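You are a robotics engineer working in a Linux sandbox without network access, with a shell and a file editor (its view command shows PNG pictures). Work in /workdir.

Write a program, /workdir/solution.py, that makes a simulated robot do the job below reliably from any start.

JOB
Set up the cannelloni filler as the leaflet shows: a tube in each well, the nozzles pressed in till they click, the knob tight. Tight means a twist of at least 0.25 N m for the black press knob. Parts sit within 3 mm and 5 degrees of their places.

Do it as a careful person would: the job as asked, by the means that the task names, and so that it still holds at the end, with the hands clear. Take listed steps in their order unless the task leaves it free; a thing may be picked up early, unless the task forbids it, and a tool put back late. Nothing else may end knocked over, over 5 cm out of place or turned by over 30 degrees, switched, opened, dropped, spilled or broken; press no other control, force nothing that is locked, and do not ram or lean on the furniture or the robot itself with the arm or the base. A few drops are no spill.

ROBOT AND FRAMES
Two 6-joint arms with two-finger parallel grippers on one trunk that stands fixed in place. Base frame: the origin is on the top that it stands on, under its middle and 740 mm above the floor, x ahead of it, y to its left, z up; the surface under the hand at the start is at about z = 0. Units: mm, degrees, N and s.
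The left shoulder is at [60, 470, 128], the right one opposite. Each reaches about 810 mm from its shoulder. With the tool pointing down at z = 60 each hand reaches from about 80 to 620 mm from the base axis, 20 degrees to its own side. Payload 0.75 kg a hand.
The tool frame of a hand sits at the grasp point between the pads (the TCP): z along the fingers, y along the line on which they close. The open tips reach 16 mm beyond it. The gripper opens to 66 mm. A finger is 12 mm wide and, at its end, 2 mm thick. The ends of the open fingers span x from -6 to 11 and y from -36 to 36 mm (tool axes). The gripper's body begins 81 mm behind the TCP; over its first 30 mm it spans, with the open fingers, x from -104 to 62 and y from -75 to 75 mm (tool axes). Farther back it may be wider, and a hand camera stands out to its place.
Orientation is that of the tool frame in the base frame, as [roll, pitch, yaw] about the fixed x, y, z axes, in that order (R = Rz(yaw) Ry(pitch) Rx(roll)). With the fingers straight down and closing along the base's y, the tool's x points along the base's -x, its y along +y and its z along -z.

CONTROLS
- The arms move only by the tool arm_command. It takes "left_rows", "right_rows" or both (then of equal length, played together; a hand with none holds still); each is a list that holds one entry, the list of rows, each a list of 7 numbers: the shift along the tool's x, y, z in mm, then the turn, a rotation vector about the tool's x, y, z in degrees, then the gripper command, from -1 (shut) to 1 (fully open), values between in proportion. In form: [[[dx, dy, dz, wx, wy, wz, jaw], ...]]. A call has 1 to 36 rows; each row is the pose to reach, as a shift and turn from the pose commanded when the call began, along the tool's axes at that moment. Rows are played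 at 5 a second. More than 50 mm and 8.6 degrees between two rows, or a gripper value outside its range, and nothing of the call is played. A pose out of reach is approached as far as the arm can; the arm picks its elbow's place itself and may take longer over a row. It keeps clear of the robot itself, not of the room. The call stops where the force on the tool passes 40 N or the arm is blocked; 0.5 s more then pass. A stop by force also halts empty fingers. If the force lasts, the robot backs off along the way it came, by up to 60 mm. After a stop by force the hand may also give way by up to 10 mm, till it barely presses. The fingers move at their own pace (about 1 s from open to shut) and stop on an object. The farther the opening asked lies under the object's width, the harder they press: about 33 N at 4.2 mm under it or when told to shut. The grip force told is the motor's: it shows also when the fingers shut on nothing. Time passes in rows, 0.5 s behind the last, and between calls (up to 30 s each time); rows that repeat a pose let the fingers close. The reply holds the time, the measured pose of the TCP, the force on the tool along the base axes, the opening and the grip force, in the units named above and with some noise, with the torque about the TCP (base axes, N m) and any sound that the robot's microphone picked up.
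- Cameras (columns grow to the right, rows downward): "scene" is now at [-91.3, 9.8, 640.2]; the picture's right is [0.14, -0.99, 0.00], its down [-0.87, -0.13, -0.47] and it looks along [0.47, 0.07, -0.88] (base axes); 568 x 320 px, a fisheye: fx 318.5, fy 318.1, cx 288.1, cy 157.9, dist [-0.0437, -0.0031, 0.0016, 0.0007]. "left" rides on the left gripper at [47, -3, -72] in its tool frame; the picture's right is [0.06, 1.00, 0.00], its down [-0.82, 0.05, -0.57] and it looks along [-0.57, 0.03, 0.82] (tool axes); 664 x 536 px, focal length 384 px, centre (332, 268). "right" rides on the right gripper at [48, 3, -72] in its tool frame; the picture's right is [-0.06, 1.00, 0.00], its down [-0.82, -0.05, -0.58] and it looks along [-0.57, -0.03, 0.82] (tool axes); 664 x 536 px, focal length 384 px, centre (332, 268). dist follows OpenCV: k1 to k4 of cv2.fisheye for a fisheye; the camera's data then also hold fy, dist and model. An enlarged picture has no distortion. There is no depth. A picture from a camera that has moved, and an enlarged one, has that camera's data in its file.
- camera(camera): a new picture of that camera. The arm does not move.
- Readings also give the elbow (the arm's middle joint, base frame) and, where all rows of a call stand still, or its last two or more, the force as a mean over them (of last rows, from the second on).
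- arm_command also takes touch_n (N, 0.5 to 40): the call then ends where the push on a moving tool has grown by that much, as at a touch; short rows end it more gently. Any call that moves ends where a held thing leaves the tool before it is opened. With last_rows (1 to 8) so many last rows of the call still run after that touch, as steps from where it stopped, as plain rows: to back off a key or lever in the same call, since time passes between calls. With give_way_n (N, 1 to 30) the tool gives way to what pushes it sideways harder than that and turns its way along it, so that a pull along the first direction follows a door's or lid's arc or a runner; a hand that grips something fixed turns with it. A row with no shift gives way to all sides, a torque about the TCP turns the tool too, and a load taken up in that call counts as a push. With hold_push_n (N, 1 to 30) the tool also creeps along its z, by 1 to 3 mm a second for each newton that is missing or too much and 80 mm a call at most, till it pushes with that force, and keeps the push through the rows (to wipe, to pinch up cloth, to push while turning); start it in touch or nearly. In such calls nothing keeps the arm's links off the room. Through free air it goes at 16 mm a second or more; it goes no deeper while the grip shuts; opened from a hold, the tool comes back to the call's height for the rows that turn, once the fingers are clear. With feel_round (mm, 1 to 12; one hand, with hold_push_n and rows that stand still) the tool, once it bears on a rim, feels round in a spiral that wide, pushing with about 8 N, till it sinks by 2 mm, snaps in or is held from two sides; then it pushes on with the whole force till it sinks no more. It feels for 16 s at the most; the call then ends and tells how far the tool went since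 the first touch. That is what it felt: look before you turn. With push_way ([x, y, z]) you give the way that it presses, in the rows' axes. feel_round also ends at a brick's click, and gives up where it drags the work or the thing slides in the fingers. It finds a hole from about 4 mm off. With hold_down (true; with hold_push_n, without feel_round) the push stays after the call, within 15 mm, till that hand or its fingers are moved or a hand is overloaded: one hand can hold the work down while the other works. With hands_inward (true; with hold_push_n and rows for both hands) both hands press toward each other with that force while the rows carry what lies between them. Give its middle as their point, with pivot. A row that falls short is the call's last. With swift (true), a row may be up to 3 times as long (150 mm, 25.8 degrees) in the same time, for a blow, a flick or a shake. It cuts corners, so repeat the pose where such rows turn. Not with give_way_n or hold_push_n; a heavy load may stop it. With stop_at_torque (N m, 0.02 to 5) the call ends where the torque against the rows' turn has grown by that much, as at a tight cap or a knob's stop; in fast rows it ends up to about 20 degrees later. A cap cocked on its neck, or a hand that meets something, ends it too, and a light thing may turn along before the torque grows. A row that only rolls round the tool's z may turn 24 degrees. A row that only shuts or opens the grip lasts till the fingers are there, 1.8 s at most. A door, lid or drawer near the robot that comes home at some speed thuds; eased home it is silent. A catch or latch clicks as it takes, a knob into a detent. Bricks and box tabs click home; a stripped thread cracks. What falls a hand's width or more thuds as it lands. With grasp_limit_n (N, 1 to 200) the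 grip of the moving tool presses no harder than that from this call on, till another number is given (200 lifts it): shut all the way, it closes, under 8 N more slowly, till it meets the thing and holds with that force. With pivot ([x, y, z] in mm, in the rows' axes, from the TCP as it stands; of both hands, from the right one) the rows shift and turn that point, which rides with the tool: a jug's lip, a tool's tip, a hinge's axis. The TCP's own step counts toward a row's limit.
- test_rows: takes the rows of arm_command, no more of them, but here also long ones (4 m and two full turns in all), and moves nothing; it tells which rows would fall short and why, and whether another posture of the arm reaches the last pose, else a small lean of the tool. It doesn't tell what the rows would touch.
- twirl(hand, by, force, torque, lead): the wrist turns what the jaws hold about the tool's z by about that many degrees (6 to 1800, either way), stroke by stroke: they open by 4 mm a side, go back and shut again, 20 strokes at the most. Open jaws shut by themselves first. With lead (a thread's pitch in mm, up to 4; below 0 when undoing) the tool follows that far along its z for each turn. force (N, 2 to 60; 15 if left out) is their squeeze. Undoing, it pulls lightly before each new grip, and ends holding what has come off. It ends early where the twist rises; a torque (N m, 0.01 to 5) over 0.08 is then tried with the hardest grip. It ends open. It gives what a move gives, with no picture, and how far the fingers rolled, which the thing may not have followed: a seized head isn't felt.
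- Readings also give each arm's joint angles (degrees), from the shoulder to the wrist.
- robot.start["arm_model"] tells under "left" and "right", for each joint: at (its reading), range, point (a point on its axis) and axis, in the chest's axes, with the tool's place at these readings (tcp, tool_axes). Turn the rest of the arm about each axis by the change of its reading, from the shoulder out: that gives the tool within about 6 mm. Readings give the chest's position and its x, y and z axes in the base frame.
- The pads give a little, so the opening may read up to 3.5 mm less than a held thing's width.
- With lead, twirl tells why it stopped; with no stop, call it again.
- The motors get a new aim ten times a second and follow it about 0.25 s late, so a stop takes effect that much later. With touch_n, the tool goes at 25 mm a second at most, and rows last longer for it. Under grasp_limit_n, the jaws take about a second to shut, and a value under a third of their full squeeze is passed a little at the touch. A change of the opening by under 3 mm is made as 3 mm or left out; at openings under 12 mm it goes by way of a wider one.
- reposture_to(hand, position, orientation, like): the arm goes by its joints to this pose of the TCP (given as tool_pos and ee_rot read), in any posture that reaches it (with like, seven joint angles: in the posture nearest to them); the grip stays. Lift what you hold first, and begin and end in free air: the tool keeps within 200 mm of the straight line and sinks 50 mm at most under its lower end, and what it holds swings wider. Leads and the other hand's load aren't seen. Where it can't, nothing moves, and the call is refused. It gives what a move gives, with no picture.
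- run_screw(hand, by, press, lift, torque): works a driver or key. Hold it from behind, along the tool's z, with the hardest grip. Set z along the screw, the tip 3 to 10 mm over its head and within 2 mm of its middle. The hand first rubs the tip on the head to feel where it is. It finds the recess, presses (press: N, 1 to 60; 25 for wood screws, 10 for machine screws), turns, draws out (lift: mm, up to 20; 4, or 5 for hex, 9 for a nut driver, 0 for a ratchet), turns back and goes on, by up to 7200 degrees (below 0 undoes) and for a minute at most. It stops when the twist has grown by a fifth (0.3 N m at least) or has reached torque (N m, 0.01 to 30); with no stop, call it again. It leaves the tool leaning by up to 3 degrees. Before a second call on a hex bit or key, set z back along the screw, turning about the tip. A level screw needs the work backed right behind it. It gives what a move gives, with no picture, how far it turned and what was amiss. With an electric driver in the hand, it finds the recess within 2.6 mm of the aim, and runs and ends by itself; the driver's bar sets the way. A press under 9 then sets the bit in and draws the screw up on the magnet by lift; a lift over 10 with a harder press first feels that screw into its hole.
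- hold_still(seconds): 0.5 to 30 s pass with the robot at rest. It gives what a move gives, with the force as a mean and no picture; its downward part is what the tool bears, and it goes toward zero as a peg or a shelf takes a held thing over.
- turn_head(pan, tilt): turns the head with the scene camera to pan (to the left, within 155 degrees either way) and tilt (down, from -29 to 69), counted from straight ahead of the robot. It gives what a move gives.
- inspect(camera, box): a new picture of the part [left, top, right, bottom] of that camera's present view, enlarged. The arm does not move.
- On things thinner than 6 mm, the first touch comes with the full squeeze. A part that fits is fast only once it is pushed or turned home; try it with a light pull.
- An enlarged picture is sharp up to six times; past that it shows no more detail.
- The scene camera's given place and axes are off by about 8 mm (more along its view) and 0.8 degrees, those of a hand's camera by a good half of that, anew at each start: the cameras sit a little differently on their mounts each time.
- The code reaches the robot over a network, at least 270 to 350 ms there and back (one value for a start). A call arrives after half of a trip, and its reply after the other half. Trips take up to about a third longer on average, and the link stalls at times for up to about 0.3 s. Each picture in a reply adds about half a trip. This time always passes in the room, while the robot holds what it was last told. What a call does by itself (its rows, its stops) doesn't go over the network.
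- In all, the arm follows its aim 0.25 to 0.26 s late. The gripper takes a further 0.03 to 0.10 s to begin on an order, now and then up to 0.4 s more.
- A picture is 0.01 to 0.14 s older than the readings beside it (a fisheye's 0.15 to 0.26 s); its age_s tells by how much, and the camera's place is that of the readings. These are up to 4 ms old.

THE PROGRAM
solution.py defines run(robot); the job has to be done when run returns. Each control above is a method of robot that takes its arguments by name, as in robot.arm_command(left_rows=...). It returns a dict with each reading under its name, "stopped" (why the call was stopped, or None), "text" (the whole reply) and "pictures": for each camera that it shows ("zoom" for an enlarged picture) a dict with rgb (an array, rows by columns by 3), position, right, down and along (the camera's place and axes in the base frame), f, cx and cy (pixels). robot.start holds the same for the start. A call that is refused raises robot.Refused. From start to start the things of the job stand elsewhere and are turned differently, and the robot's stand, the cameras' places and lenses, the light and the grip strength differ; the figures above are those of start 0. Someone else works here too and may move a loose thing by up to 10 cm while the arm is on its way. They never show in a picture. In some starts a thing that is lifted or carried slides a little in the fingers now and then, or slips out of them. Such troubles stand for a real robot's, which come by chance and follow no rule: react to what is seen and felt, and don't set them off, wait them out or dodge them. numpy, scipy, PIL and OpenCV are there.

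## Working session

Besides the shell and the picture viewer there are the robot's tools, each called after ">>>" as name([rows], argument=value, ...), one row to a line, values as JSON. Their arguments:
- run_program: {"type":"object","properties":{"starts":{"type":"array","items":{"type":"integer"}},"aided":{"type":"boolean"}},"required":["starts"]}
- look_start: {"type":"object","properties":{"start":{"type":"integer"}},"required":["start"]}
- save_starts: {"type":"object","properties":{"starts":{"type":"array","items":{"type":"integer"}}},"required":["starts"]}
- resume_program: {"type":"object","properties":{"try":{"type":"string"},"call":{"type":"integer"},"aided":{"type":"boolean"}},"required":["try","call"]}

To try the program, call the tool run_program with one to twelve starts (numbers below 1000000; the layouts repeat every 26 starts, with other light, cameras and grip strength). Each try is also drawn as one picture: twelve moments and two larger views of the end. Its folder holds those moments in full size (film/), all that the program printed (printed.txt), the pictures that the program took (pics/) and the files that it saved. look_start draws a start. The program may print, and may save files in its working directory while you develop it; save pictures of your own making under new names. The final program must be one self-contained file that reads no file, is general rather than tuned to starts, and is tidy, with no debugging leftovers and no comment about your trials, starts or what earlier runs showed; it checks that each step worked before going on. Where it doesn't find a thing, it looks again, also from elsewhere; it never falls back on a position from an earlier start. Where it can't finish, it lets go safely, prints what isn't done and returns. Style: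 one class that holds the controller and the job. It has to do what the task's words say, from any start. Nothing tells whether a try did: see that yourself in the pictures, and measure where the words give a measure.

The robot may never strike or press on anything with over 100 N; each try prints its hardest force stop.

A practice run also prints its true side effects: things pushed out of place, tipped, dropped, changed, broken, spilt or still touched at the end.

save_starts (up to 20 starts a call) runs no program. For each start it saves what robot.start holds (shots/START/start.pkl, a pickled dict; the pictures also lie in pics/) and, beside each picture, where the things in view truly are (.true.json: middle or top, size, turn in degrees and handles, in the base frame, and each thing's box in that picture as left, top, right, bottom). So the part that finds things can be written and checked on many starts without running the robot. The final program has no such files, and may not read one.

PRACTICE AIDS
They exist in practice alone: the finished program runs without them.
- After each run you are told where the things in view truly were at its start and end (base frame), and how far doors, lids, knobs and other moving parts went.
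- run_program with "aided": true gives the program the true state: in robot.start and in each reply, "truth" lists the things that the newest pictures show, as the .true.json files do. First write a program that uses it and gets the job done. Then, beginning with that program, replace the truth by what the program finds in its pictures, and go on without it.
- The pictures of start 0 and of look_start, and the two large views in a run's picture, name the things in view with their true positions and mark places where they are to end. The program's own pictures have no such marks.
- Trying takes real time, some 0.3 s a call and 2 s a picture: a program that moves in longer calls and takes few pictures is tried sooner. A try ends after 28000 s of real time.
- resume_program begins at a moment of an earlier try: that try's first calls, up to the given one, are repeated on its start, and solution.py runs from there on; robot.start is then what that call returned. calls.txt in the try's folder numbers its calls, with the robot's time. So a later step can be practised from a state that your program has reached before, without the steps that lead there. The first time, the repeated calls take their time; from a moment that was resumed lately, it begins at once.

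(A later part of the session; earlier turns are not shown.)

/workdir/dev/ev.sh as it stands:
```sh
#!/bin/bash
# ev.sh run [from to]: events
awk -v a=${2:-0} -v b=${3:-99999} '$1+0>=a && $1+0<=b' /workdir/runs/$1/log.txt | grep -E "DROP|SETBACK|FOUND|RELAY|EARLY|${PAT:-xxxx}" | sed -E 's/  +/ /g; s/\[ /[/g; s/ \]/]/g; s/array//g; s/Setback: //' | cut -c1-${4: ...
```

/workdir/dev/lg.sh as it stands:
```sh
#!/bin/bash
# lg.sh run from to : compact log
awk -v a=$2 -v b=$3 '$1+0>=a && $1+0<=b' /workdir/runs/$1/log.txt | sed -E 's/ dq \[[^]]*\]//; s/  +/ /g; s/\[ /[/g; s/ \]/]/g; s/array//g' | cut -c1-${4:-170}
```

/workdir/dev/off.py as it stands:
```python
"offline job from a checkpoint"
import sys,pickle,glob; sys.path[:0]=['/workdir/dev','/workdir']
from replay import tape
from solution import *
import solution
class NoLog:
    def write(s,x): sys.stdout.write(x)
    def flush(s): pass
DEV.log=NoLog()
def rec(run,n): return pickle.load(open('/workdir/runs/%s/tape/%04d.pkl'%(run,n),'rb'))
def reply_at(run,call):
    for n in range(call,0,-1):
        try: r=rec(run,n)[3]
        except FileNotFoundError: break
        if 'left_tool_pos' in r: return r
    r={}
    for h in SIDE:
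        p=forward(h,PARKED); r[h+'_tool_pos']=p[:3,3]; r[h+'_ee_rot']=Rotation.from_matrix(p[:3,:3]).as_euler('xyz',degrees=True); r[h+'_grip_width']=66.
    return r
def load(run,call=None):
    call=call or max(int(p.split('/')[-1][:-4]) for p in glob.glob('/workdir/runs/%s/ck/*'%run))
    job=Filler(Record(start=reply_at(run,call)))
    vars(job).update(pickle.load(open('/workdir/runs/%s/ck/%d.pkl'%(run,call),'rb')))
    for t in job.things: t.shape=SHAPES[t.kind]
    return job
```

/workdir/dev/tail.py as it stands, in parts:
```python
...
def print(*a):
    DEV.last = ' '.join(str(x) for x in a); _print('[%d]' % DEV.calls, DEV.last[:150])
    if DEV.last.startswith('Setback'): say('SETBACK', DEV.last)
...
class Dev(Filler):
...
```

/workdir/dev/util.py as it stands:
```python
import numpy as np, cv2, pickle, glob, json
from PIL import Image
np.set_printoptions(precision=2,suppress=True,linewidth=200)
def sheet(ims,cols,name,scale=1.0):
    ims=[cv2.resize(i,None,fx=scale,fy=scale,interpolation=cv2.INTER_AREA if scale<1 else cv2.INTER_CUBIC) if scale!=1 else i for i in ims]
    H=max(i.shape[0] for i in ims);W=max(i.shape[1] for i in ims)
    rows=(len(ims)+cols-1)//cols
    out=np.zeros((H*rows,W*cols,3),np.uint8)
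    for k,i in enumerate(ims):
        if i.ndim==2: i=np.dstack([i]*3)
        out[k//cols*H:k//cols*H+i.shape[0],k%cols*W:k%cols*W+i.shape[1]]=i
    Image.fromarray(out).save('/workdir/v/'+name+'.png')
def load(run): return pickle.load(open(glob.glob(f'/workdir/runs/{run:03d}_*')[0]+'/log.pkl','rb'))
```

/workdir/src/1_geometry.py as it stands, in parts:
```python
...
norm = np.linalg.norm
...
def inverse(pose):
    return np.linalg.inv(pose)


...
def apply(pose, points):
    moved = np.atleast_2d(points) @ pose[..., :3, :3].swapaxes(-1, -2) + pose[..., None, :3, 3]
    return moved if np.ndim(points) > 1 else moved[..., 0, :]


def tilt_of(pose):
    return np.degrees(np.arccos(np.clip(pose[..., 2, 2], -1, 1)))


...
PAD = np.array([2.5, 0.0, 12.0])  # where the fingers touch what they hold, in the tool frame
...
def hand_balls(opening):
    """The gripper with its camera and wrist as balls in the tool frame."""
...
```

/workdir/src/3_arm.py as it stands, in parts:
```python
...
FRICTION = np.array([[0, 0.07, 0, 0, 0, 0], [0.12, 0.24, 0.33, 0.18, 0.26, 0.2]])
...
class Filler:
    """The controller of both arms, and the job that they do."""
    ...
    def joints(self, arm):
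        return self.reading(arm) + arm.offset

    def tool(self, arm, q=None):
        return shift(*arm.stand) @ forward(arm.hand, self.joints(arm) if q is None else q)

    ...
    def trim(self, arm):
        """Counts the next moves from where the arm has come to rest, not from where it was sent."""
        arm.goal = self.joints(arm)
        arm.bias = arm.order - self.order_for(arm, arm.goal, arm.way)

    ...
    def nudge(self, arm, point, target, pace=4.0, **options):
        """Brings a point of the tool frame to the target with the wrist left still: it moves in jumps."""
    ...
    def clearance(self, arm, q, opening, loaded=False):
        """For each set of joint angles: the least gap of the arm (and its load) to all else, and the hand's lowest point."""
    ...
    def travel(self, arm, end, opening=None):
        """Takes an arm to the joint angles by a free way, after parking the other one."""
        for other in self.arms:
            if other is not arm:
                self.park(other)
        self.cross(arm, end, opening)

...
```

```bash
cd /workdir && bash dev/lg.sh 026_start60 296 385 150 | grep -vE "CAND|SURVEY" | cut -c1-150; python - <<'E'
import pickle
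for n in range(255,385):
    r=pickle.load(open('/workdir/runs/026_start60/tape/%04d.pkl'%n,'rb'))[3]
    if r.get('heard'): print(n,r['heard'])
E
```

```text
296 lower/glide r 6 pad [363.9 -15.5 125.3] err [-0.8 0.5 1.3] F [9. 8.4 1.1] w 22.4 32.2
297 press/push r 4 pad [363.7 -15.3 124.2] err [-0.9 0.6 0.2] F [6. 5.4 5.8] w 22.4 32.2
298 press/push r 4 pad [363.7 -15.1 123.8] err [-0.9 0.8 -0.2] F [6.1 5.5 10.] w 22.4 31.9
299 press/push r 4 pad [363.7 -15.1 123.7] err [-1. 0.8 -0.3] F [0. 1.6 11.5] w 22.4 32.1
300 press/push r 4 pad [363.6 -14.6 123.5] err [-1.1 1.3 -0.5] F [-3.1 -1.2 15.] w 22.4 31.8
301 press/push r 4 pad [363.6 -14.4 123.4] err [-1.1 1.5 -0.6] F [3.2 4.3 19.7] w 22.4 31.6
302 press/push r 4 pad [363.7 -14.3 123.2] err [-1. 1.6 -0.8] F [0.3 1.5 24.] w 22.4 32.1
303 press/push r 4 pad [363.7 -14.3 123.2] err [-1. 1.6 -0.8] F [-0.7 -0.4 25.2] w 22.4 31.7
304 press/push r 4 pad [363.7 -14.4 123.1] err [-1. 1.5 -0.9] F [-4.1 -1.6 23.8] w 22.4 31.7
305 press/push r 4 pad [363.2 -15.8 124.4] err [-1.5 0.2 0.4] F [-0.2 0.8 -1.8] w 22.4 32.0
306 put/glide r 7 pad [364.2 -17.1 168.3] err [-0.5 -1.1 0.8] F [-0.9 0. -3.1] w 22.4 31.8
307 fit measure_grip nozzle share 0.91 n 100 [-0. 0. 0. 0. 0.2 0.]
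307 fit measure_disc disc share 0.95 n 220 [0.1 0. -0.5 0.4 -0.1 -1.6]
308 put/glide r 4 pad [364.7 -13.2 157.] err [-0.3 1.3 -1.8] F [9.7 9.1 0.7] w 22.4 31.7
309 settle/nudge r 3 pad [365.5 -15.3 157.] err [0.8 -0.7 -1.8] F [11.1 8.7 1.1] w 22.4 31.7
310 settle/nudge r 3 pad [365.4 -13.2 160.6] err [0.8 1.5 1.8] F [2. 1.8 -2.3] w 22.4 31.8
311 settle/nudge r 3 pad [363.9 -15.2 158.2] err [-0.9 -0.6 -0.6] F [10. 8.1 1.4] w 22.4 32.1
312 settle/nudge r 3 pad [364.7 -14.8 158.2] err [0.2 -0.2 0.] F [-2.5 -3. -0.2] w 22.4 32.1
312 skew -2.5
313 lower/nudge r 6 pad [365.6 -14.4 148.3] err [0.2 -0.2 2.5] F [-3.8 -2.4 0.4] w 22.4 32.1
314 lower/glide r 6 pad [364.4 -14.2 126.3] err [-0.5 0.3 2.] F [0.8 0.5 2.1] w 22.4 32.1
315 press/push r 4 pad [364.1 -13.6 123.9] err [-0.8 0.8 -0.4] F [1.7 0.1 9.4] w 22.4 32.0
316 press/push r 4 pad [364.2 -13.7 123.5] err [-0.8 0.8 -0.8] F [2.4 2. 16.7] w 22.4 32.2
317 press/push r 4 pad [364. -14.1 123.4] err [-1. 0.4 -1.] F [-0.2 -1.3 19.5] w 22.4 32.1
318 press/push r 4 pad [364. -14.1 123.2] err [-0.9 0.4 -1.1] F [3.7 3.7 26.7] w 22.4 32.0
319 press/push r 4 pad [364. -14.1 123.1] err [-0.9 0.4 -1.2] F [-3.1 -3.2 27.6] w 22.4 32.0
320 press/push r 4 pad [364. -14. 123.] err [-0.9 0.5 -1.3] F [-7. -5.5 28.8] w 22.4 31.7
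321 press/push r 4 pad [364. -14.1 123.] err [-0.9 0.4 -1.3] F [-2.2 -0.6 32.8] w 22.4 32.4
322 press/push r 4 pad [364. -14. 123.] err [-0.9 0.5 -1.3] F [-7.3 -7.3 30.9] w 22.4 31.7
323 press/push r 4 pad [364.1 -14.6 124.1] err [-0.9 -0.1 -0.3] F [-2.1 -1. 2.7] w 22.4 32.6
324 put/glide r 7 pad [364. -16.2 167.7] err [-0.9 -1.7 -0.2] F [1.1 1.5 -3.7] w 22.4 32.2
325 fit measure_grip nozzle share 0.93 n 102 [0.1 0. -0.1 -0. 0.1 -0.]
325 fit measure_disc disc share 0.93 n 211 [-0.2 -0.2 -0.7 0.3 -0.1 0.1]
326 put/glide r 4 pad [363.2 -13.5 159.] err [1.8 0.8 0.5] F [11. 7.9 1.] w 22.4 31.6
327 settle/nudge r 3 pad [359.8 -14.6 158.1] err [-1.5 -0.2 -0.9] F [2.4 2.1 -2.6] w 22.4 31.7
328 settle/nudge r 3 pad [361.3 -13.2 159.6] err [0.1 1.3 1.5] F [-7.7 -6.5 -2.5] w 22.4 31.9
329 settle/nudge r 3 pad [360.9 -14.4 158.9] err [-0.3 0.1 -0.7] F [9.5 8.1 0.6] w 22.4 31.8
329 skew -2.4
330 lower/nudge r 6 pad [363.1 -14.4 147.8] err [1.3 -0.5 2.3] F [-1.1 0.1 2.] w 22.4 32.1
331 lower/glide r 6 pad [363. -14.9 127.9] err [1.6 -0.5 3.9] F [8. 6.2 0.] w 22.4 31.5
332 press/push r 4 pad [362.8 -15.7 124.4] err [1.4 -1.4 0.4] F [3.3 2.8 3.1] w 22.4 32.1
333 press/push r 4 pad [362.9 -15.7 124.1] err [1.5 -1.4 0.1] F [2.3 1.7 7.9] w 22.4 31.9
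334 press/push r 4 pad [363.4 -15.1 123.7] err [2. -0.8 -0.3] F [-1.4 0.4 11.2] w 22.4 32.0
335 press/push r 4 pad [363.4 -14.9 123.5] err [2. -0.6 -0.5] F [2. 2.1 15.1] w 22.4 32.1
336 press/push r 4 pad [363.5 -14.8 123.4] err [2.2 -0.5 -0.6] F [1.5 2.1 18.4] w 22.4 31.9
337 press/push r 4 pad [363.6 -14.7 123.2] err [2.2 -0.3 -0.8] F [-2.5 -3.3 21.] w 22.4 32.2
338 press/push r 4 pad [363.6 -14.7 123.2] err [2.2 -0.3 -0.8] F [2.9 2.9 23.4] w 22.4 31.9
339 press/push r 4 pad [363.5 -15. 123.2] err [2.2 -0.6 -0.8] F [-1.5 0.8 23.3] w 22.4 32.1
340 press/push r 4 pad [363.2 -16. 124.5] err [1.9 -1.7 0.5] F [4.3 4. -1.1] w 22.4 31.5
341 put/glide r 7 pad [362.5 -16.8 166.9] err [1.2 -2.5 -0.7] F [1.4 1.5 -3.7] w 22.4 31.7
341 SETBACK Setback: the nozzle does not go in.
341 RECOVER Setback: the nozzle does not go in.
342 lift/glide r 3 pad [361.7 -17.5 168.9] err [-0.9 -0.7 -1.] F [0.2 1.6 -3.9] w 22.4 32.2
344 travel/cross r 37 pad [117.9 110.2 38.9] err [-2.5 0.5 0.5] F [0.9 1.1 2.4] w 22.4 31.7
345 fit measure_grip nozzle share 0.95 n 107 [0.1 0. -0.3 0. 0.6 0.]
346 lay/glide r 5 pad [122.9 110.1 21.3] err [2.7 0.1 0.9] F [0.9 1. 2.7] w 22.4 31.9
347 lay/nudge r 5 pad [121.5 111.1 15.2] err [1.3 1.1 2.7] F [-0.5 -2.5 2.8] w 22.4 31.6
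348 let_go/set_jaws r 3 pad [121. 110.7 12.5] err [0.8 0.6 0.] F [-2.2 -9.4 0.7] w 32.4 0.0
349 let_go/glide r 7 pad [140.3 89.8 46.] err [-0.3 -0.7 -1.6] F [4. 9.7 -2.5] w 32.4 0.1
350 park/cross r 27 pad [379.5 -419.2 287.] err [-1.2 0.5 0.4] F [5.9 1.9 3.8] w 32.4 0.0
353 TRUTH dis[325 10 125] t0 noz[124 -31 10] t77 noz[484 14 10] t77 noz[321 -40 111] t0 noz[168 -126 10] t77 noz[121 122 10] t77 noz[378 -383 10] t77
353 ADVANCE nozzle cpu 68 wall 869
353 PLAN nozzle 0.3s ('left', ([96.6, 136.1, 5.5]), 'tilt 39', 'cost 7.9', 'slot', ([25. , 43.3, -20.]))
355 travel/cross l 38 pad [141.6 87.8 50.6] err [-1.1 -2.1 1.1] F [1.5 -1.7 1.2] w 38.0 0.0
356 fit refit nozzle share 0.87 n 80 [1.7 2.9 -0.8 0.1 0.1 -1.1]
357 pick/glide l 4 pad [137.2 100.9 32.1] err [1.5 0.2 -1.6] F [2.9 -9.4 -1.8] w 38.0 0.1
358 pick/glide l 6 pad [124.5 113.4 13.4] err [-0.2 1.1 0.1] F [3.6 -8.4 -3.6] w 38.0 0.0
359 settle/nudge l 3 pad [124.1 111.3 13.1] err [-0.6 -0.9 -0.3] F [-1.9 6.1 0.] w 38.0 0.1
360 settle/nudge l 3 pad [123.9 112. 13.8] err [-0.7 -0.2 0.7] F [1.1 -3.5 -2.8] w 38.0 0.1
361 pick/set_jaws l 3 pad [123.8 112.2 13.4] err [-0.1 0.2 -0.4] F [2.8 -9.2 0.1] w 22.4 32.1
362 lift/glide l 6 pad [124.3 113.8 37.9] err [0.3 1.9 -0.9] F [0.5 -1.1 -4.] w 22.4 32.0
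363 fit measure_grip nozzle share 0.98 n 98 [1. 0. -1. 0.2 0.2 0.2]
365 travel/cross l 50 pad [321.3 61.2 169.9] err [-1. 0.5 1.2] F [0.3 -0.6 2.2] w 22.4 32.3
366 fit measure_grip nozzle share 0.94 n 92 [-0. -0. 0.1 0.1 -0.5 0.1]
366 fit measure_disc disc share 0.97 n 198 [-0.5 -0.1 0.5 0.2 -0. -1.4]
367 put/glide l 3 pad [321.4 59. 159.9] err [-1.8 -1.3 -0.5] F [-4.4 4. -1.6] w 22.4 32.5
368 settle/nudge l 3 pad [324.2 61.1 160.] err [1. 0.9 0.] F [-3.6 4.1 -0.7] w 22.4 32.4
369 settle/nudge l 3 pad [323.9 60.4 160.2] err [0.7 0.2 -0.] F [-3.6 3.2 -1.2] w 22.4 32.3
369 skew -3.7
370 lower/nudge l 6 pad [324. 59.3 148.5] err [0.1 -0.3 1.3] F [-2.1 3.4 1.] w 22.4 31.9
371 lower/glide l 6 pad [324.9 59.6 126.4] err [1.7 -0.8 0.4] F [0.1 0.6 2.8] w 22.4 32.1
372 press/push l 4 pad [323.2 59.5 125.2] err [0. -0.8 -0.8] F [3.8 -0.2 13.1] w 22.4 32.2
373 TEXT arm_command None heard: snap
373 press/push l 4 pad [321.1 60.1 124.1] err [-2. -0.3 -1.9] F [0.8 2.3 16.2] w 22.4 31.7
374 press/push l 4 pad [321.6 60.1 124.9] err [-1.5 -0.2 -1.1] F [-4.3 4.3 3.9] w 22.4 31.7
375 press/nudge l 3 pad [321.5 60. 125.] err [1.7 -0.1 0.1] F [5.4 -3.6 -1.2] w 22.4 32.4
376 press/nudge l 3 pad [321.5 60. 125.] err [1.8 -0. -0.] F [5.8 -4.6 -1.2] w 22.4 32.2
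377 press/nudge l 3 pad [320.9 60.4 124.8] err [1.1 0.3 -0.2] F [7.3 -6.8 -1.5] w 22.4 32.0
378 press/nudge l 3 pad [320.9 60.4 124.8] err [1. -0. -0.] F [8. -5.6 -0.5] w 22.4 31.8
379 let_go/set_jaws l 3 pad [319.8 60.1 125.3] err [0. -0.3 0.5] F [4.4 -3.5 -0.9] w 33.2 0.1
380 let_go/glide l 7 pad [326.3 87.5 159.8] err [-2.9 0.3 0.] F [0.4 -0.6 -3.1] w 33.2 0.0
381 fit check nozzle share 0.98 n 55 [0.8 -1.2 -3. 0.7 0.4 -0.]
381 fit measure_disc disc share 0.99 n 221 [-0.8 0.1 -0.7 0.2 0. 1.6]
381 ADVANCE nozzle cpu 70 wall 930
381 PLAN nozzle 0.2s ('right', ([357.3, -391. , 4.9]), 'tilt 52', 'cost 8.5', 'slot', ([25. , -43.3, -20.]))
382 park/cross l 15 pad [370.4 420.9 289.] err [-0.2 0.8 -1.] F [2. 0.2 -2.8] w 33.2 0.1
383 travel/cross r 9 pad [412.4 -372.8 55.] err [1.9 -1.1 0.7] F [1.2 -0.1 2.6] w 37.6 0.0
384 fit refit nozzle share 0.98 n 94 [0.4 2.4 -1.4 -0. 0.1 -0.3]
384 fit refit knob share 0.86 n 86 [0.1 0.8 -3.7 -0.2 0.1 2.4]
385 pick/glide r 4 pad [403.1 -371.9 34.8] err [-0.4 0.3 -0.8] F [1.7 0.2 2.4] w 37.6 0.0
373 snap
```

```bash
cd /tmp && cat > s1.py <<'E'
import sys; sys.path.insert(0,'/workdir/dev')
from stray import *
rows=[]
for run in sorted(glob.glob('/workdir/runs/02[56]*')):
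    name=run.split('/')[-1]
    cks=sorted(int(p.split('/')[-1][:-4]) for p in glob.glob(run+'/ck/*'))
    L=[l for l in open(run+'/log.txt') if 'press/push' in l]
    groups=[]
    for l in L:
        n=int(l.split()[0])
        if not groups or groups[-1][-1]!=n-1: groups.append([])
        groups[-1].append(n)
    for g in groups:
        rs=[rec(name,n) for n in g]; h=[k for k in rs[0][2] if k.endswith('_rows')][0][:-5]
        k=next((i+1 for i,r in enumerate(rs) if 'snap' in (r[3].get('heard') or '')),9)
        ck=[c for c in cks if c>g[-1]]
        if not ck: continue
        job=load(name,ck[0]); arm=next(a for a in job.arms if a.hand==h)
        b=hand_balls(22.4); tip=apply(arm.grip,b[:,:3])[:,2]-b[:,3]
        job.reply=rec(name,g[0]-1)[3]; p0=job.tool(arm)@inverse(arm.grip)
        job.reply=rs[min(k,8)-1][3]; p=job.tool(arm)@inverse(arm.grip); F=job.reply[h+'_ft_force'][2]
        Fb=rs[k-2][3][h+'_ft_force'][2] if 1<k<9 else 0
        rows.append((tip.min()-28,k,name[4:],h[0],180-tilt_of(arm.grip),tilt_of(p0),tilt_of(p),p0[2,3],p[2,3],Fb,F,job.joints(arm)[2]))
rows.sort()
for r in rows: print('%.1f k%d %s %s grip%.0f tilt %.1f %.1f z %.1f %.1f F %.0f %.0f q3 %.0f'%r)
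E
python s1.py | awk 'NR<=32 || NR%6==0'
```

```text
-26.2 k2 start33 r grip52 tilt 0.5 0.4 z 90.0 87.7 F 10 14 q3 127
-25.4 k3 start35 l grip52 tilt 0.6 1.6 z 88.4 85.6 F 18 22 q3 63
-25.2 k4 start59 r grip52 tilt 0.4 1.0 z 90.8 87.1 F 19 23 q3 80
-24.6 k3 start56 r grip52 tilt 0.2 0.2 z 88.7 86.0 F 14 22 q3 108
-4.5 k3 start35 r grip45 tilt 0.1 0.4 z 89.7 86.9 F 17 21 q3 122
-4.4 k4 start62 r grip44 tilt 0.3 0.5 z 90.1 87.1 F 15 21 q3 123
-4.2 k3 start53 r grip45 tilt 0.2 0.6 z 90.1 86.6 F 16 20 q3 113
-4.2 k2 start58 r grip45 tilt 0.5 0.2 z 89.5 86.8 F 10 12 q3 123
-4.1 k4 start64 r grip45 tilt 0.0 0.3 z 90.1 87.1 F 20 26 q3 122
-4.1 k4 start54 r grip45 tilt 0.2 0.2 z 88.9 86.1 F 10 16 q3 48
-3.9 k5 start56 r grip45 tilt 0.6 1.1 z 89.4 86.0 F 14 20 q3 53
-3.9 k4 start60 l grip45 tilt 0.2 0.5 z 90.6 87.6 F 12 18 q3 58
-3.7 k3 start52 r grip45 tilt 0.5 0.5 z 90.9 86.7 F 15 17 q3 106
-3.5 k3 start57 r grip45 tilt 0.2 0.4 z 89.1 86.4 F 16 18 q3 124
-2.3 k3 start55 r grip44 tilt 0.1 0.4 z 89.7 87.0 F 16 18 q3 115
-1.5 k6 start62 r grip44 tilt 0.6 0.2 z 91.7 85.8 F 18 18 q3 74
-1.3 k2 start55 r grip44 tilt 0.1 0.5 z 88.9 86.1 F 12 18 q3 124
0.6 k2 start28 l grip41 tilt 0.2 0.5 z 89.4 86.5 F 11 15 q3 98
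0.8 k3 start27 r grip34 tilt 0.2 1.1 z 89.3 87.0 F 16 17 q3 104
0.8 k9 start60 r grip38 tilt 1.2 1.4 z 90.3 87.1 F 0 26 q3 58
0.8 k9 start60 r grip38 tilt 1.2 2.4 z 90.1 86.8 F 0 31 q3 63
0.8 k9 start60 r grip38 tilt 1.2 1.3 z 91.8 87.1 F 0 23 q3 64
0.8 k9 start60 r grip38 tilt 1.4 1.9 z 89.1 87.0 F 0 24 q3 62
0.8 k9 start60 r grip38 tilt 1.8 1.8 z 89.2 87.0 F 0 26 q3 60
1.1 k5 start27 r grip34 tilt 0.1 0.7 z 90.1 87.1 F 19 24 q3 91
1.2 k2 start28 r grip33 tilt 0.0 0.2 z 89.1 86.9 F 10 15 q3 87
1.2 k2 start60 l grip39 tilt 0.2 0.9 z 89.6 87.3 F 13 16 q3 97
1.4 k2 start57 r grip39 tilt 0.4 0.4 z 89.7 86.7 F 10 15 q3 107
1.4 k5 start34 l grip36 tilt 0.1 0.4 z 89.5 87.1 F 17 19 q3 69
1.5 k3 start57 l grip33 tilt 0.2 0.8 z 89.9 86.6 F 19 24 q3 78
1.5 k3 start56 l grip33 tilt 0.3 0.1 z 91.1 87.0 F 15 20 q3 90
1.6 k2 start27 l grip39 tilt 0.5 0.8 z 91.0 87.2 F 12 18 q3 78
1.8 k3 start55 r grip33 tilt 0.1 0.7 z 89.8 87.0 F 16 21 q3 91
2.0 k2 start56 l grip33 tilt 0.1 1.0 z 89.5 87.5 F 14 18 q3 77
2.5 k6 start64 l grip39 tilt 0.2 0.4 z 89.6 86.3 F 19 20 q3 56
2.6 k3 start28 l grip51 tilt 0.1 0.8 z 90.9 88.4 F 19 24 q3 53
2.7 k5 start52 r grip52 tilt 0.7 0.5 z 92.7 89.6 F 18 22 q3 47
2.8 k3 start54 l grip38 tilt 0.3 0.4 z 89.0 86.5 F 15 18 q3 95
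3.0 k3 start33 l grip39 tilt 0.6 0.9 z 88.0 85.4 F 8 16 q3 51
3.1 k5 start54 r grip52 tilt 0.4 0.5 z 91.6 89.4 F 18 21 q3 47
3.3 k4 start35 l grip33 tilt 0.2 0.4 z 89.2 85.5 F 21 26 q3 86
3.4 k5 start52 r grip33 tilt 0.2 0.4 z 89.3 85.7 F 19 19 q3 70
3.5 k4 start63 l grip33 tilt 0.5 0.8 z 89.9 86.7 F 13 20 q3 41
3.7 k3 start60 r grip34 tilt 0.2 0.5 z 89.0 86.3 F 18 23 q3 99
4.3 k2 start55 l grip33 tilt 0.4 0.3 z 89.4 87.0 F 14 17 q3 76
```

```bash
cd /workdir && PAT='TRUTH' bash dev/ev.sh 026_start55 290 340 330; bash dev/lg.sh 026_start55 302 304 150; bash dev/lg.sh 026_start55 314 317 150 | grep -v TRUTH;  bash dev/lg.sh 026_start60 236 239 150; bash dev/lg.sh 026_start56 366 376 150; ls runs/026_start60/ov | grep ^239;  ls runs/026_start55/ov | grep -E "^(304|317)"
```

```text
301 PLAN nozzle 0.7s ('right', ([181.7, -277.9, 5.5]), 'tilt 77', 'cost 11.0', 'RELAY', ([125.2, -14.8, 5.5]))
304 SETBACK the nozzle is not where it was.
315 FOUND nozzle [152.4 -280.1 10.3] tilt 77 search 1s
315 TRUTH noz[323 -140 111] t0 noz[367 -116 111] t0 noz[162 -286 10] t77 noz[477 12 10] t77 noz[295 67 10] t77 noz[368 -66 111] t0
317 FOUND nozzle [161.6 -287.1 10.4] tilt 77 look_round 0s
317 SETBACK the nozzle is not where it was.
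323 TRUTH noz[323 -140 111] t0 noz[367 -116 111] t0 noz[162 -286 10] t77 noz[477 12 10] t77 noz[295 67 10] t77 noz[368 -66 111] t0
302 park/cross l 15 pad [376.6 415.3 291.8] err [-0.1 -0.2 1.2] F [6. -1.2 2.6] w 33.2 0.1
303 travel/cross r 14 pad [172. -312.4 59.1] err [-0.1 1.7 -0.] F [2.9 3.8 0.7] w 38.5 0.0
304 fit refit nozzle share 0.30 n 29 [-5.9 10.5 -0.6 -0.2 0.1 -9.]
304 CAND on_table nozzle [161 -288 10] t77 sh0.53 n42 q0.34;
304 SETBACK Setback: the nozzle is not where it was.
304 RECOVER Setback: the nozzle is not where it was.
314 travel/cross r 21 pad [229.1 -621.2 199.7] err [-0.5 0. -0.9] F [-5.1 1.4 -3.] w 65.5 0.1
315 CAND on_table nozzle [162 -292 10] t77 sh0.54 n25 q0.37; [152 -280 10] t77 sh0.93 n28 q0.40;
315 FOUND nozzle [152.4 -280.1 10.3] tilt 77 search 1s
315 ADVANCE nozzle cpu 60 wall 699
315 PLAN nozzle 0.2s ('right', ([173.3, -279.1, 5.5]), 'tilt 52', 'cost 12.2', 'slot', ([-25. , -43.3, -20.]))
316 travel/cross r 26 pad [117. -277.5 57.5] err [0.2 4.2 2.6] F [-0.4 1.2 3.3] w 38.5 0.0
317 fit refit nozzle share 0.45 n 47 [6.7 -6.4 0.9 -0. -0.1 -5.7]
317 CAND on_table nozzle [162 -287 10] t77 sh0.70 n78 q0.60;
317 FOUND nozzle [161.6 -287.1 10.4] tilt 77 look_round 0s
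317 SETBACK Setback: the nozzle is not where it was.
317 RECOVER Setback: the nozzle is not where it was.
236 fit check nozzle share 0.93 n 52 [0.1 -1.6 -3.2 0.1 0.3 0.]
236 fit measure_disc disc share 0.97 n 208 [-0.5 -0.1 -0.6 0.2 -0.1 2.5]
236 ADVANCE nozzle cpu 55 wall 574
236 PLAN nozzle 0.4s ('left', ([467. , -4.4, 5.4]), 'tilt 39', 'cost 7.8', 'slot', ([25. , 43.3, -20.]))
237 park/cross r 15 pad [380.9 -418.7 285.5] err [0.2 1. -1.1] F [1.4 0.9 -3.1] w 32.4 0.0
238 travel/cross l 18 pad [473.7 59.9 51.] err [-0.6 -0.5 1.4] F [-7.1 5.4 0.3] w 38.0 0.1
239 fit refit nozzle share 0.50 n 46 [9.3 -8.6 1.2 0.3 -0. -0.8]
239 CAND on_table nozzle [479 13 10] t77 sh0.63 n71 q0.42;
239 SETBACK Setback: the nozzle is not where it was.
239 RECOVER Setback: the nozzle is not where it was.
366 travel/cross r 19 pad [502. -75.3 58.8] err [0.2 0.6 0.3] F [-7.8 -8. -1.] w 38.4 0.1
367 fit refit nozzle share 0.97 n 96 [-5.9 -1.9 -1. 0.1 0. -8.1]
368 pick/glide r 9 pad [500.1 -77.2 39.6] err [0.1 -1.1 0.5] F [-8.9 -8.8 -0.8] w 38.4 0.0
369 pick/glide r 6 pad [501.9 -76.2 12.7] err [1.1 -0.3 -0.5] F [-2.5 -1.6 1.6] w 38.4 0.1
370 settle/nudge r 3 pad [499.9 -77.2 6.9] err [-0.9 -1.3 -5.7] F [3.3 3.4 -4.2] w 38.4 0.0
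371 settle/nudge r 4 pad [503.2 -73.2 20.1] err [2.4 2.8 6.9] F [6.6 5.9 -2.3] w 38.4 0.2
372 settle/nudge r 4 pad [499. -77.2 9.6] err [-1.8 -1.2 -3.6] F [2.2 2.4 2.4] w 38.4 0.0
373 settle/nudge r 4 pad [501.6 -74. 16.9] err [0.8 1.9 3.7] F [-0.2 -0.2 -3.3] w 38.4 0.0
374 settle/nudge r 4 pad [498. -77.3 5.2] err [-2.8 -1.3 -8.] F [3.9 3.8 1.7] w 38.4 0.0
375 settle/nudge r 5 pad [503.2 -75.2 19.3] err [2.4 0.7 6.1] F [1. 1.3 -4.] w 38.4 0.1
376 pick/set_jaws r 3 pad [505.4 -74.7 27.7] err [4.6 1.2 14.5] F [8.5 6.8 0.2] w 0.0 25.6
376 SETBACK Setback: the fingers missed the nozzle.
376 RECOVER Setback: the fingers missed the nozzle.
239_81_refit_nozzle.jpg
304_101_refit_nozzle.jpg
317_102_refit_nozzle.jpg
```

```bash
cd /workdir && python - <<'E'
import sys; sys.path.insert(0,'dev')
from util import *
fs=['runs/026_start60/ov/239_81_refit_nozzle.jpg','runs/026_start55/ov/304_101_refit_nozzle.jpg','runs/026_start55/ov/317_102_refit_nozzle.jpg']
sheet([np.array(Image.open(f))[40:340,180:480] for f in fs],3,'ov',1.5)
E
grep -E "^(36[89]|37[0-6]) " runs/026_start56/log.txt | grep dq | sed -E 's/ +/ /g' | cut -c1-150; grep -E "fit refit nozzle" runs/026_start55/log.txt | awk '$1<305' | cut -c1-100;  grep -E "fit refit nozzle" runs/026_start60/log.txt | awk '$1<240' | cut -c1-100;  grep -h "^ 3[0-9] SURVEY" runs/026_start{55,60}/log.txt | grep -oE "noz\[[^]]*\]" | tr '\n' ' '
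```

```text
368 pick/glide r 9 pad [500.1 -77.2 39.6] err [ 0.1 -1.1 0.5] dq [-0.14 -0.02 -0.05 0.15 0.24 -0.34] F [-8.9 -8.8 -0.8] w 38.4 0.0
369 pick/glide r 6 pad [501.9 -76.2 12.7] err [ 1.1 -0.3 -0.5] dq [-0.07 0.13 -0.14 -0.05 -0.09 0.34] F [-2.5 -1.6 1.6] w 38.4 0.1
370 settle/nudge r 3 pad [499.9 -77.2 6.9] err [-0.9 -1.3 -5.7] dq [ 0.02 0.05 0.99 -0.16 -0.68 0.09] F [ 3.3 3.4 -4.2] w 38.4 0.0
371 settle/nudge r 4 pad [503.2 -73.2 20.1] err [2.4 2.8 6.9] dq [ 0.07 0.11 -1.51 -0.08 0.53 -0.12] F [ 6.6 5.9 -2.3] w 38.4 0.2
372 settle/nudge r 4 pad [499. -77.2 9.6] err [-1.8 -1.2 -3.6] dq [ 0.03 -0.06 0.81 0. -0.24 0.03] F [2.2 2.4 2.4] w 38.4 0.0
373 settle/nudge r 4 pad [501.6 -74. 16.9] err [0.8 1.9 3.7] dq [ 0.04 0.03 -0.76 0.11 0.28 0.05] F [-0.2 -0.2 -3.3] w 38.4 0.0
374 settle/nudge r 4 pad [498. -77.3 5.2] err [-2.8 -1.3 -8. ] dq [ 0.02 0.11 1.3 0.2 -0.64 -0.04] F [3.9 3.8 1.7] w 38.4 0.0
375 settle/nudge r 5 pad [503.2 -75.2 19.3] err [2.4 0.7 6.1] dq [-0.05 0.19 -1.53 -0.17 0.88 -0.05] F [ 1. 1.3 -4. ] w 38.4 0.1
376 pick/set_jaws r 3 pad [505.4 -74.7 27.7] err [ 4.6 1.2 14.5] dq [-0.12 -0.77 -1.21 -0.27 0.5 -0.08] F [8.5 6.8 0.2] w 0.0 25.6
 55   fit refit nozzle share 0.94 n 109 [ 1.1  1.   0.8 -0.1  0.  -0.3]
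169   fit refit nozzle share 0.94 n 88 [-0.7  0.1  0.4 -0.2  0.  -0.3]
192   fit refit nozzle share 0.90 n 66 [ 1.5 -1.3 -0.5 -0.1  0.   1.1]
216   fit refit nozzle share 0.89 n 91 [-1.9  0.8 -0.7  0.   0.  -0.6]
238   fit refit nozzle share 0.88 n 89 [ 3.3  3.7  1.1  0.1 -0.  -3.1]
258   fit refit nozzle share 0.93 n 90 [ 0.2  0.1  1.1 -0.1 -0.  -1.4]
274   fit refit nozzle share 0.82 n 78 [-1.5 -0.1 -1.6 -0.1  0.1  2.4]
304   fit refit nozzle share 0.30 n 29 [-5.9 10.5 -0.6 -0.2  0.1 -9. ]
216   fit refit nozzle share 0.86 n 86 [ 1.4  0.  -1.5 -0.  -0.1  0.1]
239   fit refit nozzle share 0.50 n 46 [ 9.3 -8.6  1.2  0.3 -0.  -0.8]
noz[475  11  10] noz[ 541 -344   10] noz[294  66  10] noz[ 176 -298   10] noz[ 140 -205   10] noz[ 512 -461   10] noz[ 165 -128   10] noz[ 480 -291   10] noz[120 -33  10] noz[ 390 -298   10] noz[469  16  10] noz[ 380 -383   10] 
```

View /workdir/v/ov.png

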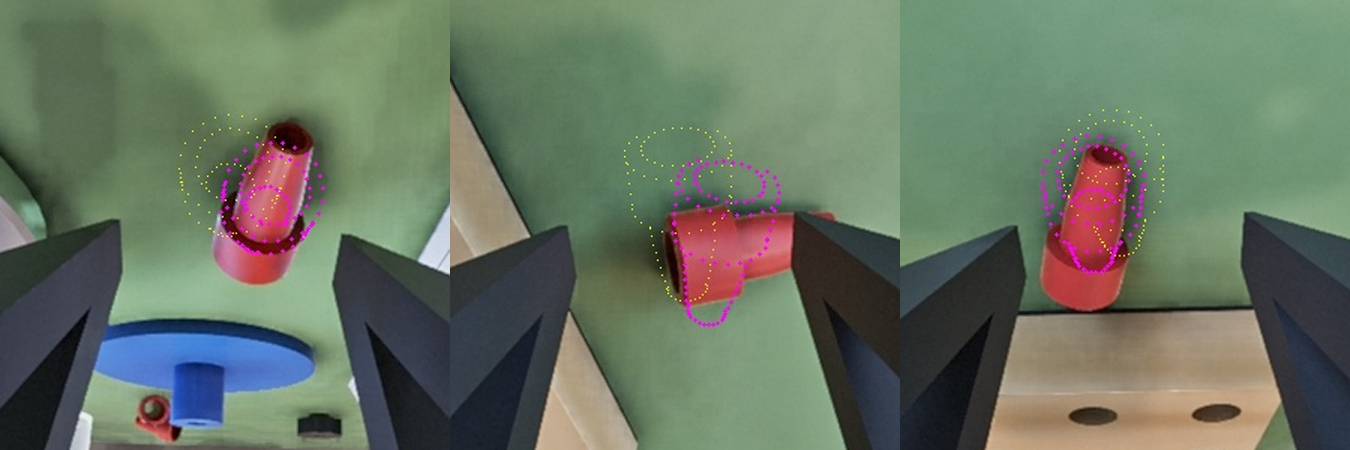

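```bash
cd /tmp && cat > s2.py <<'E'
import sys; sys.path.insert(0,'/workdir/dev')
from stray import *
def servo(run):
    f=open(run+'/servo.pkl','rb'); out=[]
    while True:
        try: out.append(pickle.load(f))
        except EOFError: return out
for d in servo('/workdir/runs/026_start56'):
    if 366<=d['call']<=377: print(d['call'],d['who'],'before %.2f order %.2f read %.2f'%(d['before'][2],d['order'][2],d['read'][2]), 'q2 %.2f %.2f'%(d['order'][1],d['read'][1]), len([v for k,v in rec('026_start56',d['call'])[2].items() if k.endswith('rows')][0][0]))
import collections
B=collections.defaultdict(list)
for run in glob.glob('/workdir/runs/02[56]*'):
    for d in servo(run):
        if d['who'][-1] in('nudge','glide') and d['who'][0] in('pick','settle','put'):
            e=d['read'][2]-d['order'][2]-0.45+0.33*d['way'][2]
            B[min(int(d['order'][2]//2*2),40)].append(e)
for k in sorted(B): print(k,len(B[k]),'%.2f %.2f'%(np.mean(B[k]),np.std(B[k])))
E
python s2.py
```

```text
366 ['travel', 'cross'] before 81.88 order 46.00 read 46.70 q2 46.41 46.97 19
368 ['pick', 'glide'] before 46.00 order 28.91 read 29.56 q2 56.95 57.52 9
369 ['pick', 'glide'] before 28.91 order 33.94 read 33.79 q2 57.31 58.00 6
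370 ['settle', 'nudge'] before 33.94 order 34.15 read 35.00 q2 55.46 57.94 3
371 ['settle', 'nudge'] before 34.15 order 33.40 read 33.40 q2 54.90 57.49 4
372 ['settle', 'nudge'] before 33.40 order 34.89 read 35.04 q2 56.88 57.67 4
373 ['settle', 'nudge'] before 34.89 order 33.73 read 33.77 q2 55.05 57.60 4
374 ['settle', 'nudge'] before 33.73 order 34.79 read 35.47 q2 56.94 57.86 4
375 ['settle', 'nudge'] before 34.79 order 33.65 read 33.46 q2 54.68 57.53 5
376 ['pick', 'set_jaws'] before 33.65 order 33.65 read 33.78 q2 54.68 56.56 3
377 ['back_off', 'glide'] before 33.65 order 24.06 read 24.87 q2 56.18 56.72 7
26 7 -0.11 0.59
28 11 0.17 0.67
30 11 0.43 0.73
32 18 -0.02 0.72
34 19 0.19 0.64
36 25 0.09 0.51
38 28 0.08 0.93
40 1958 -0.04 0.32
```

```bash
cd /tmp && cat > s3.py <<'E'
import sys,re; sys.path.insert(0,'/workdir/dev')
from stray import *
def servo(run):
    f=open(run+'/servo.pkl','rb'); out={}
    while True:
        try: d=pickle.load(f); out[d['call']]=d
        except EOFError: return out
rows=[]
for run in sorted(glob.glob('/workdir/runs/02[3456]*')):
    S=servo(run); cur=None; prev=None
    for l in open(run+'/log.txt'):
        m=re.match(r' *(\d+) (\S+) ([lr]) \d+ pad \[(.*?)\] err \[(.*?)\]',l)
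        if not m: continue
        n=int(m[1]); e=np.array(m[5].split(),float); p=np.array(m[4].split(),float)
        if m[2]=='settle/nudge':
            if cur is None: cur=[run[-11:],n,prev[0],[prev[1]],S[n]['read']]
            cur[3].append(e)
        else:
            if cur is None and m[2]=='pick/set_jaws': cur=[run[-11:],n,prev[0],[prev[1]],S[n]['read']]
            if cur: cur.append(p-prev[2] if 'jaws' in m[2] else 0*p); rows.append(cur); cur=None
        prev=(m[2],e,p)
import collections
print(collections.Counter((r[2].split('/')[0],len(r[3])-1) for r in rows))
for r in rows:
    if max(norm(e) for e in r[3][1:] or [0])>4.5 or norm(r[5])>2.5 or norm(r[3][-1])>3: print(r[0],r[1],r[2][:4],'q2 %.0f q3 %.0f q5 %.0f'%tuple(r[4][[1,2,4]]),' '.join('%.1f/%.1f'%(norm(e[:2]),e[2]) for e in r[3]),'| jaw %.1f'%norm(r[5]))
E
python s3.py
```

```text
Counter({('pick', 0): 313, ('pick', 1): 196, ('put', 1): 179, ('put', 2): 142, ('pick', 2): 110, ('put', 3): 76, ('pick', 3): 53, ('tighten', 1): 34, ('put', 4): 29, ('put', 6): 24, ('put', 5): 20, ('pick', 4): 16, ('pick', 5): 8, ('pick', 6): 8, ('tighten', 2): 3, ('tighten', 3): 1, ('tighten', 4): 1})
/023_start1 41 pick q2 40 q3 61 q5 69 2.5/-5.1 3.4/4.7 1.2/-0.8 0.4/0.5 | jaw 1.3
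023_start12 56 pick q2 34 q3 73 q5 56 1.2/-1.3 0.9/-2.3 0.5/0.8 | jaw 4.4
023_start12 108 put/ q2 36 q3 62 q5 60 2.4/4.9 1.6/-5.0 0.9/-0.7 0.5/0.5 | jaw 0.0
023_start12 384 put/ q2 44 q3 43 q5 81 1.2/0.8 0.5/-3.4 | jaw 0.0
023_start12 402 pick q2 1 q3 143 q5 71 2.5/1.2 2.7/1.0 2.6/1.0 2.5/0.9 2.4/0.9 2.4/0.9 2.4/0.9 | jaw 3.1
/023_start2 42 pick q2 6 q3 117 q5 62 0.2/1.3 | jaw 3.1
/023_start2 62 pick q2 6 q3 117 q5 62 1.5/1.0 1.5/-0.1 1.2/-0.5 0.9/-1.1 0.9/-0.2 | jaw 2.6
/023_start2 493 put/ q2 23 q3 68 q5 81 1.8/1.5 1.6/-5.2 0.9/1.7 | jaw 0.0
/023_start2 515 put/ q2 26 q3 52 q5 84 4.7/-1.9 0.9/1.3 0.5/4.6 0.5/-2.6 | jaw 0.0
/023_start4 109 pick q2 -6 q3 133 q5 81 0.9/-0.5 | jaw 2.7
/023_start4 115 put/ q2 53 q3 34 q5 95 1.2/6.3 1.2/-7.8 2.2/4.0 1.5/-4.1 0.2/1.5 | jaw 0.0
/023_start4 343 pick q2 59 q3 34 q5 84 1.5/2.5 1.8/-4.6 2.6/6.7 2.1/-5.8 1.0/2.6 1.4/-2.7 3.1/5.4 | jaw 11.2
/023_start4 597 pick q2 19 q3 76 q5 78 0.6/1.4 0.5/-0.1 | jaw 2.7
/023_start6 156 pick q2 46 q3 53 q5 59 2.2/1.0 0.6/-2.7 2.2/5.3 4.0/-6.3 2.4/4.3 0.1/-0.9 | jaw 0.0
/023_start6 245 put/ q2 44 q3 42 q5 78 1.5/-1.4 0.8/0.6 0.7/-5.9 0.6/8.9 0.6/-1.0 | jaw 0.0
/023_start7 41 pick q2 30 q3 87 q5 61 0.2/1.3 | jaw 3.6
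/023_start7 55 pick q2 58 q3 34 q5 70 1.4/-0.4 1.2/0.2 1.0/-2.2 1.0/2.6 3.0/-6.1 3.4/10.0 3.7/-8.5 | jaw 0.5
/023_start8 96 pick q2 43 q3 55 q5 55 0.6/0.6 | jaw 2.8
/023_start9 147 put/ q2 48 q3 38 q5 96 1.6/-3.5 1.7/6.9 1.4/-7.8 1.3/4.0 1.5/-4.0 1.1/4.1 2.0/-5.9 | jaw 0.0
/023_start9 305 pick q2 49 q3 53 q5 78 0.5/1.1 | jaw 3.5
024_start26 57 pick q2 8 q3 115 q5 64 0.5/-1.1 | jaw 3.4
024_start26 96 pick q2 57 q3 33 q5 52 0.6/-0.4 | jaw 4.5
024_start26 146 put/ q2 51 q3 35 q5 94 1.4/-4.8 1.4/0.6 3.1/3.3 2.3/-2.3 0.7/1.7 | jaw 0.0
024_start26 333 put/ q2 31 q3 62 q5 79 2.8/3.0 2.1/-4.1 1.9/3.7 0.8/-2.2 | jaw 0.0
024_start26 453 pick q2 44 q3 61 q5 60 2.1/-3.0 2.7/4.1 1.4/-1.4 1.1/-1.3 | jaw 0.2
024_start26 569 put/ q2 30 q3 49 q5 86 0.8/-6.9 1.6/-1.2 1.0/-0.1 1.2/-0.5 1.4/5.4 0.7/-4.1 0.5/-1.2 | jaw 0.0
024_start29 56 pick q2 53 q3 42 q5 52 1.5/0.1 0.5/-2.1 1.7/3.4 1.0/-2.1 1.1/-0.2 | jaw 2.7
024_start29 95 pick q2 20 q3 96 q5 61 1.6/0.4 1.0/-0.4 0.2/-0.0 | jaw 3.2
024_start29 107 put/ q2 40 q3 55 q5 62 1.8/3.6 1.1/-1.9 1.3/4.5 1.5/-2.8 0.7/-0.8 | jaw 0.0
024_start29 334 put/ q2 38 q3 39 q5 76 2.2/1.5 0.4/-4.8 0.6/-0.7 | jaw 0.0
024_start31 79 pick q2 35 q3 71 q5 78 1.9/1.8 2.1/-3.7 0.9/0.4 | jaw 4.0
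024_start31 212 put/ q2 38 q3 38 q5 77 0.9/2.0 0.9/-3.9 1.1/10.8 0.8/-11.2 0.6/5.7 1.0/-4.0 0.3/4.6 | jaw 0.0
024_start36 109 pick q2 45 q3 46 q5 104 0.3/0.3 | jaw 3.2
024_start37 208 put/ q2 37 q3 37 q5 77 0.8/-3.1 0.2/6.5 0.5/-1.4 | jaw 0.0
024_start37 415 pick q2 46 q3 60 q5 76 0.6/1.7 1.3/-3.8 2.9/4.0 2.4/-2.3 0.4/0.7 | jaw 0.3
024_start37 722 pick q2 42 q3 35 q5 80 0.5/0.7 | jaw 4.0
024_start37 738 put/ q2 43 q3 28 q5 84 1.2/-0.5 1.0/0.1 1.1/9.7 1.1/-11.3 1.1/5.8 0.7/-3.2 0.4/7.2 | jaw 0.0
025_start27 178 pick q2 33 q3 80 q5 48 3.9/2.7 1.8/-0.9 1.0/-1.3 1.1/-0.1 | jaw 6.2
025_start27 300 pick q2 33 q3 87 q5 68 0.4/-0.6 | jaw 3.1
025_start27 320 pick q2 42 q3 77 q5 20 0.9/-0.9 0.9/-1.1 | jaw 3.0
025_start28 193 put/ q2 15 q3 71 q5 67 0.6/2.5 0.9/-4.8 0.2/1.3 | jaw 0.0
025_start28 486 pick q2 24 q3 98 q5 60 1.6/0.4 0.7/-1.7 1.0/-1.0 | jaw 2.6
025_start32 100 put/ q2 39 q3 57 q5 62 1.1/-0.3 0.6/-1.1 1.1/3.1 1.0/-5.3 2.3/-5.3 1.7/6.9 1.0/-1.6 | jaw 0.0
025_start33 107 pick q2 45 q3 53 q5 88 0.7/4.4 0.8/-4.6 1.4/-1.4 0.5/0.6 | jaw 4.4
025_start34 43 pick q2 57 q3 38 q5 72 1.9/1.9 1.0/2.6 2.6/-6.4 2.6/2.9 1.6/-1.5 0.4/-3.8 1.2/0.5 | jaw 1.0
025_start34 88 put/ q2 41 q3 53 q5 90 1.6/0.7 1.6/-0.1 1.7/-2.4 1.8/3.5 2.8/-4.4 0.6/0.6 | jaw 0.0
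025_start34 105 pick q2 43 q3 56 q5 54 0.6/-1.6 0.8/2.1 2.1/-5.5 1.9/3.0 0.7/-1.7 0.4/1.5 2.4/-3.3 | jaw 1.3
025_start34 172 put/ q2 48 q3 42 q5 88 2.8/4.3 1.4/-2.2 1.3/-2.3 2.4/7.3 2.2/-4.6 0.7/-0.7 | jaw 0.0
025_start34 565 pick q2 28 q3 80 q5 70 1.5/1.0 0.2/-0.2 | jaw 2.7
025_start35 159 put/ q2 52 q3 38 q5 98 1.8/-5.1 1.4/5.2 1.4/-5.2 1.8/4.6 2.2/-5.5 1.6/3.5 1.3/-3.5 | jaw 0.0
026_start55 285 put/ q2 45 q3 41 q5 77 2.5/-1.5 0.7/-1.7 0.6/4.2 1.4/-5.7 1.4/2.1 1.0/0.2 | jaw 0.0
026_start55 386 pick q2 59 q3 31 q5 80 1.3/-3.1 2.2/6.9 2.5/-5.6 1.4/-1.8 1.5/-0.9 1.2/-3.3 2.0/1.9 | jaw 1.4
026_start56 78 pick q2 27 q3 86 q5 60 0.3/-0.7 | jaw 3.2
026_start56 97 pick q2 44 q3 53 q5 55 2.2/0.5 3.0/0.4 1.3/-4.0 0.7/1.4 0.9/1.8 2.3/-4.1 0.7/0.7 | jaw 2.2
026_start56 133 put/ q2 48 q3 42 q5 89 1.5/3.5 0.5/-4.5 0.1/4.0 1.0/1.8 0.6/-1.9 | jaw 0.0
026_start56 370 pick q2 58 q3 35 q5 85 1.1/-0.5 1.6/-5.7 3.7/6.9 2.2/-3.6 2.1/3.7 3.1/-8.0 2.5/6.1 | jaw 8.7
026_start57 42 pick q2 42 q3 66 q5 74 0.7/-0.2 | jaw 4.3
026_start57 190 put/ q2 27 q3 49 q5 63 1.6/0.0 1.2/2.0 1.4/-3.2 0.5/2.9 0.7/2.2 1.2/-6.3 0.8/8.3 | jaw 0.0
026_start58 73 pick q2 19 q3 98 q5 83 0.7/-1.2 | jaw 2.5
026_start58 200 put/ q2 39 q3 37 q5 78 2.8/-0.6 0.6/-2.3 0.7/-3.6 0.6/5.7 0.8/-3.3 2.1/3.4 0.2/-1.5 | jaw 0.0
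026_start59 138 put/ q2 37 q3 58 q5 58 1.3/-6.5 2.7/7.3 2.7/-3.9 0.5/-0.8 0.4/1.7 | jaw 0.0
026_start59 232 put/ q2 38 q3 37 q5 77 2.5/-3.6 0.9/-1.2 1.1/0.7 0.6/3.2 | jaw 0.0
026_start59 273 put/ q2 43 q3 42 q5 78 0.9/-2.7 0.8/-2.6 1.1/4.5 0.8/-2.8 0.5/1.9 | jaw 0.0
026_start60 506 put/ q2 23 q3 67 q5 82 1.7/1.3 1.0/0.6 1.0/-3.1 2.0/5.0 1.3/-2.7 0.6/-0.7 | jaw 0.0
026_start60 599 tigh q2 41 q3 33 q5 105 0.7/4.9 1.6/-5.9 0.6/10.4 0.3/-10.5 0.7/3.6 | jaw 0.0
026_start62 84 put/ q2 38 q3 59 q5 62 1.5/-1.0 1.5/-4.4 1.7/1.4 0.6/1.6 1.3/0.6 1.3/0.8 0.1/-1.4 | jaw 0.0
026_start62 238 put/ q2 50 q3 27 q5 89 0.6/-0.7 0.7/4.4 0.7/-5.6 1.2/2.0 1.2/2.7 1.5/-0.1 0.4/-1.1 | jaw 0.0
026_start63 296 put/ q2 49 q3 30 q5 86 1.3/0.5 0.4/-3.2 | jaw 0.0
026_start64 55 pick q2 34 q3 73 q5 56 1.3/-0.2 2.0/0.8 1.4/-1.3 1.1/2.2 1.2/-1.6 0.3/-0.4 | jaw 2.6
026_start64 114 pick q2 5 q3 118 q5 66 0.5/0.9 | jaw 2.5
026_start64 130 pick q2 6 q3 118 q5 74 0.7/0.8 | jaw 3.0
026_start64 359 put/ q2 40 q3 49 q5 75 1.4/-1.2 0.8/0.0 1.0/-1.5 1.5/-2.5 1.9/4.3 1.3/-0.4 0.6/-0.5 | jaw 0.0
```

```bash
cd /workdir && ls runs/026_start56/ck | sort -n | head -3 | tr '\n' ' '; cat > dev/exp_settle.py <<'E'
def work(self):
    dice = np.random.default_rng(1); out = []
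    follow0 = Filler.follow
    send0 = Dev.send
    mode = ['A']
    def send(self, arm, orders, **o):
        if mode[0] in 'BD' and traceback.extract_stack()[-3].name == 'nudge':
            orders = np.vstack([np.linspace(arm.order, orders[0], 7)[1:-1], orders])
        if mode[0] in 'E' and traceback.extract_stack()[-3].name == 'nudge':
            orders = np.linspace(arm.order, orders[-1], 13)[1:]
        send0(self, arm, orders, **o)
    Dev.send = send
    F0 = FRICTION.copy()
    for arm in self.arms:
        for post in ([52, 33, 0, 85, 0], [40, 55, 0, 62, 0], [20, 95, 0, 62, 0]):
            qs = np.array([[a] + post for a in range(-30, 80, 3)], float)
            g = self.clearance(arm, qs, 40)[0]; q = qs[np.argmax(g - 0.01 * abs(qs[:, 0] - 30))]
            print(arm.hand, q, g.max())
            if g.max() < 20: continue
            mode[0] = 'A'; FRICTION[:] = F0
            self.travel(arm, q, 40.0)
            home = apply(self.tool(arm), PAD)
            steps = dice.normal(size=(10, 3)) * [1.0, 1.0, 1.6]
            for m in 'ABCDE':
                mode[0] = m; FRICTION[:] = F0 * (0.7 if m in 'CD' else 1); errs = []
                for s in steps:
                    self.trim(arm); self.nudge(arm, PAD, home + s); errs.append(apply(self.tool(arm), PAD) - home - s)
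                errs = np.array(errs); print(' ', m, 'xy %.1f z %.1f max %.1f' % (np.sqrt((errs[:, :2] ** 2).sum(1).mean()), np.sqrt((errs[:, 2] ** 2).mean()), abs(errs).max()))
    FRICTION[:] = F0; mode[0] = 'A'
Dev.work = work
E

```

```text
0.pkl 37.pkl 54.pkl 
```

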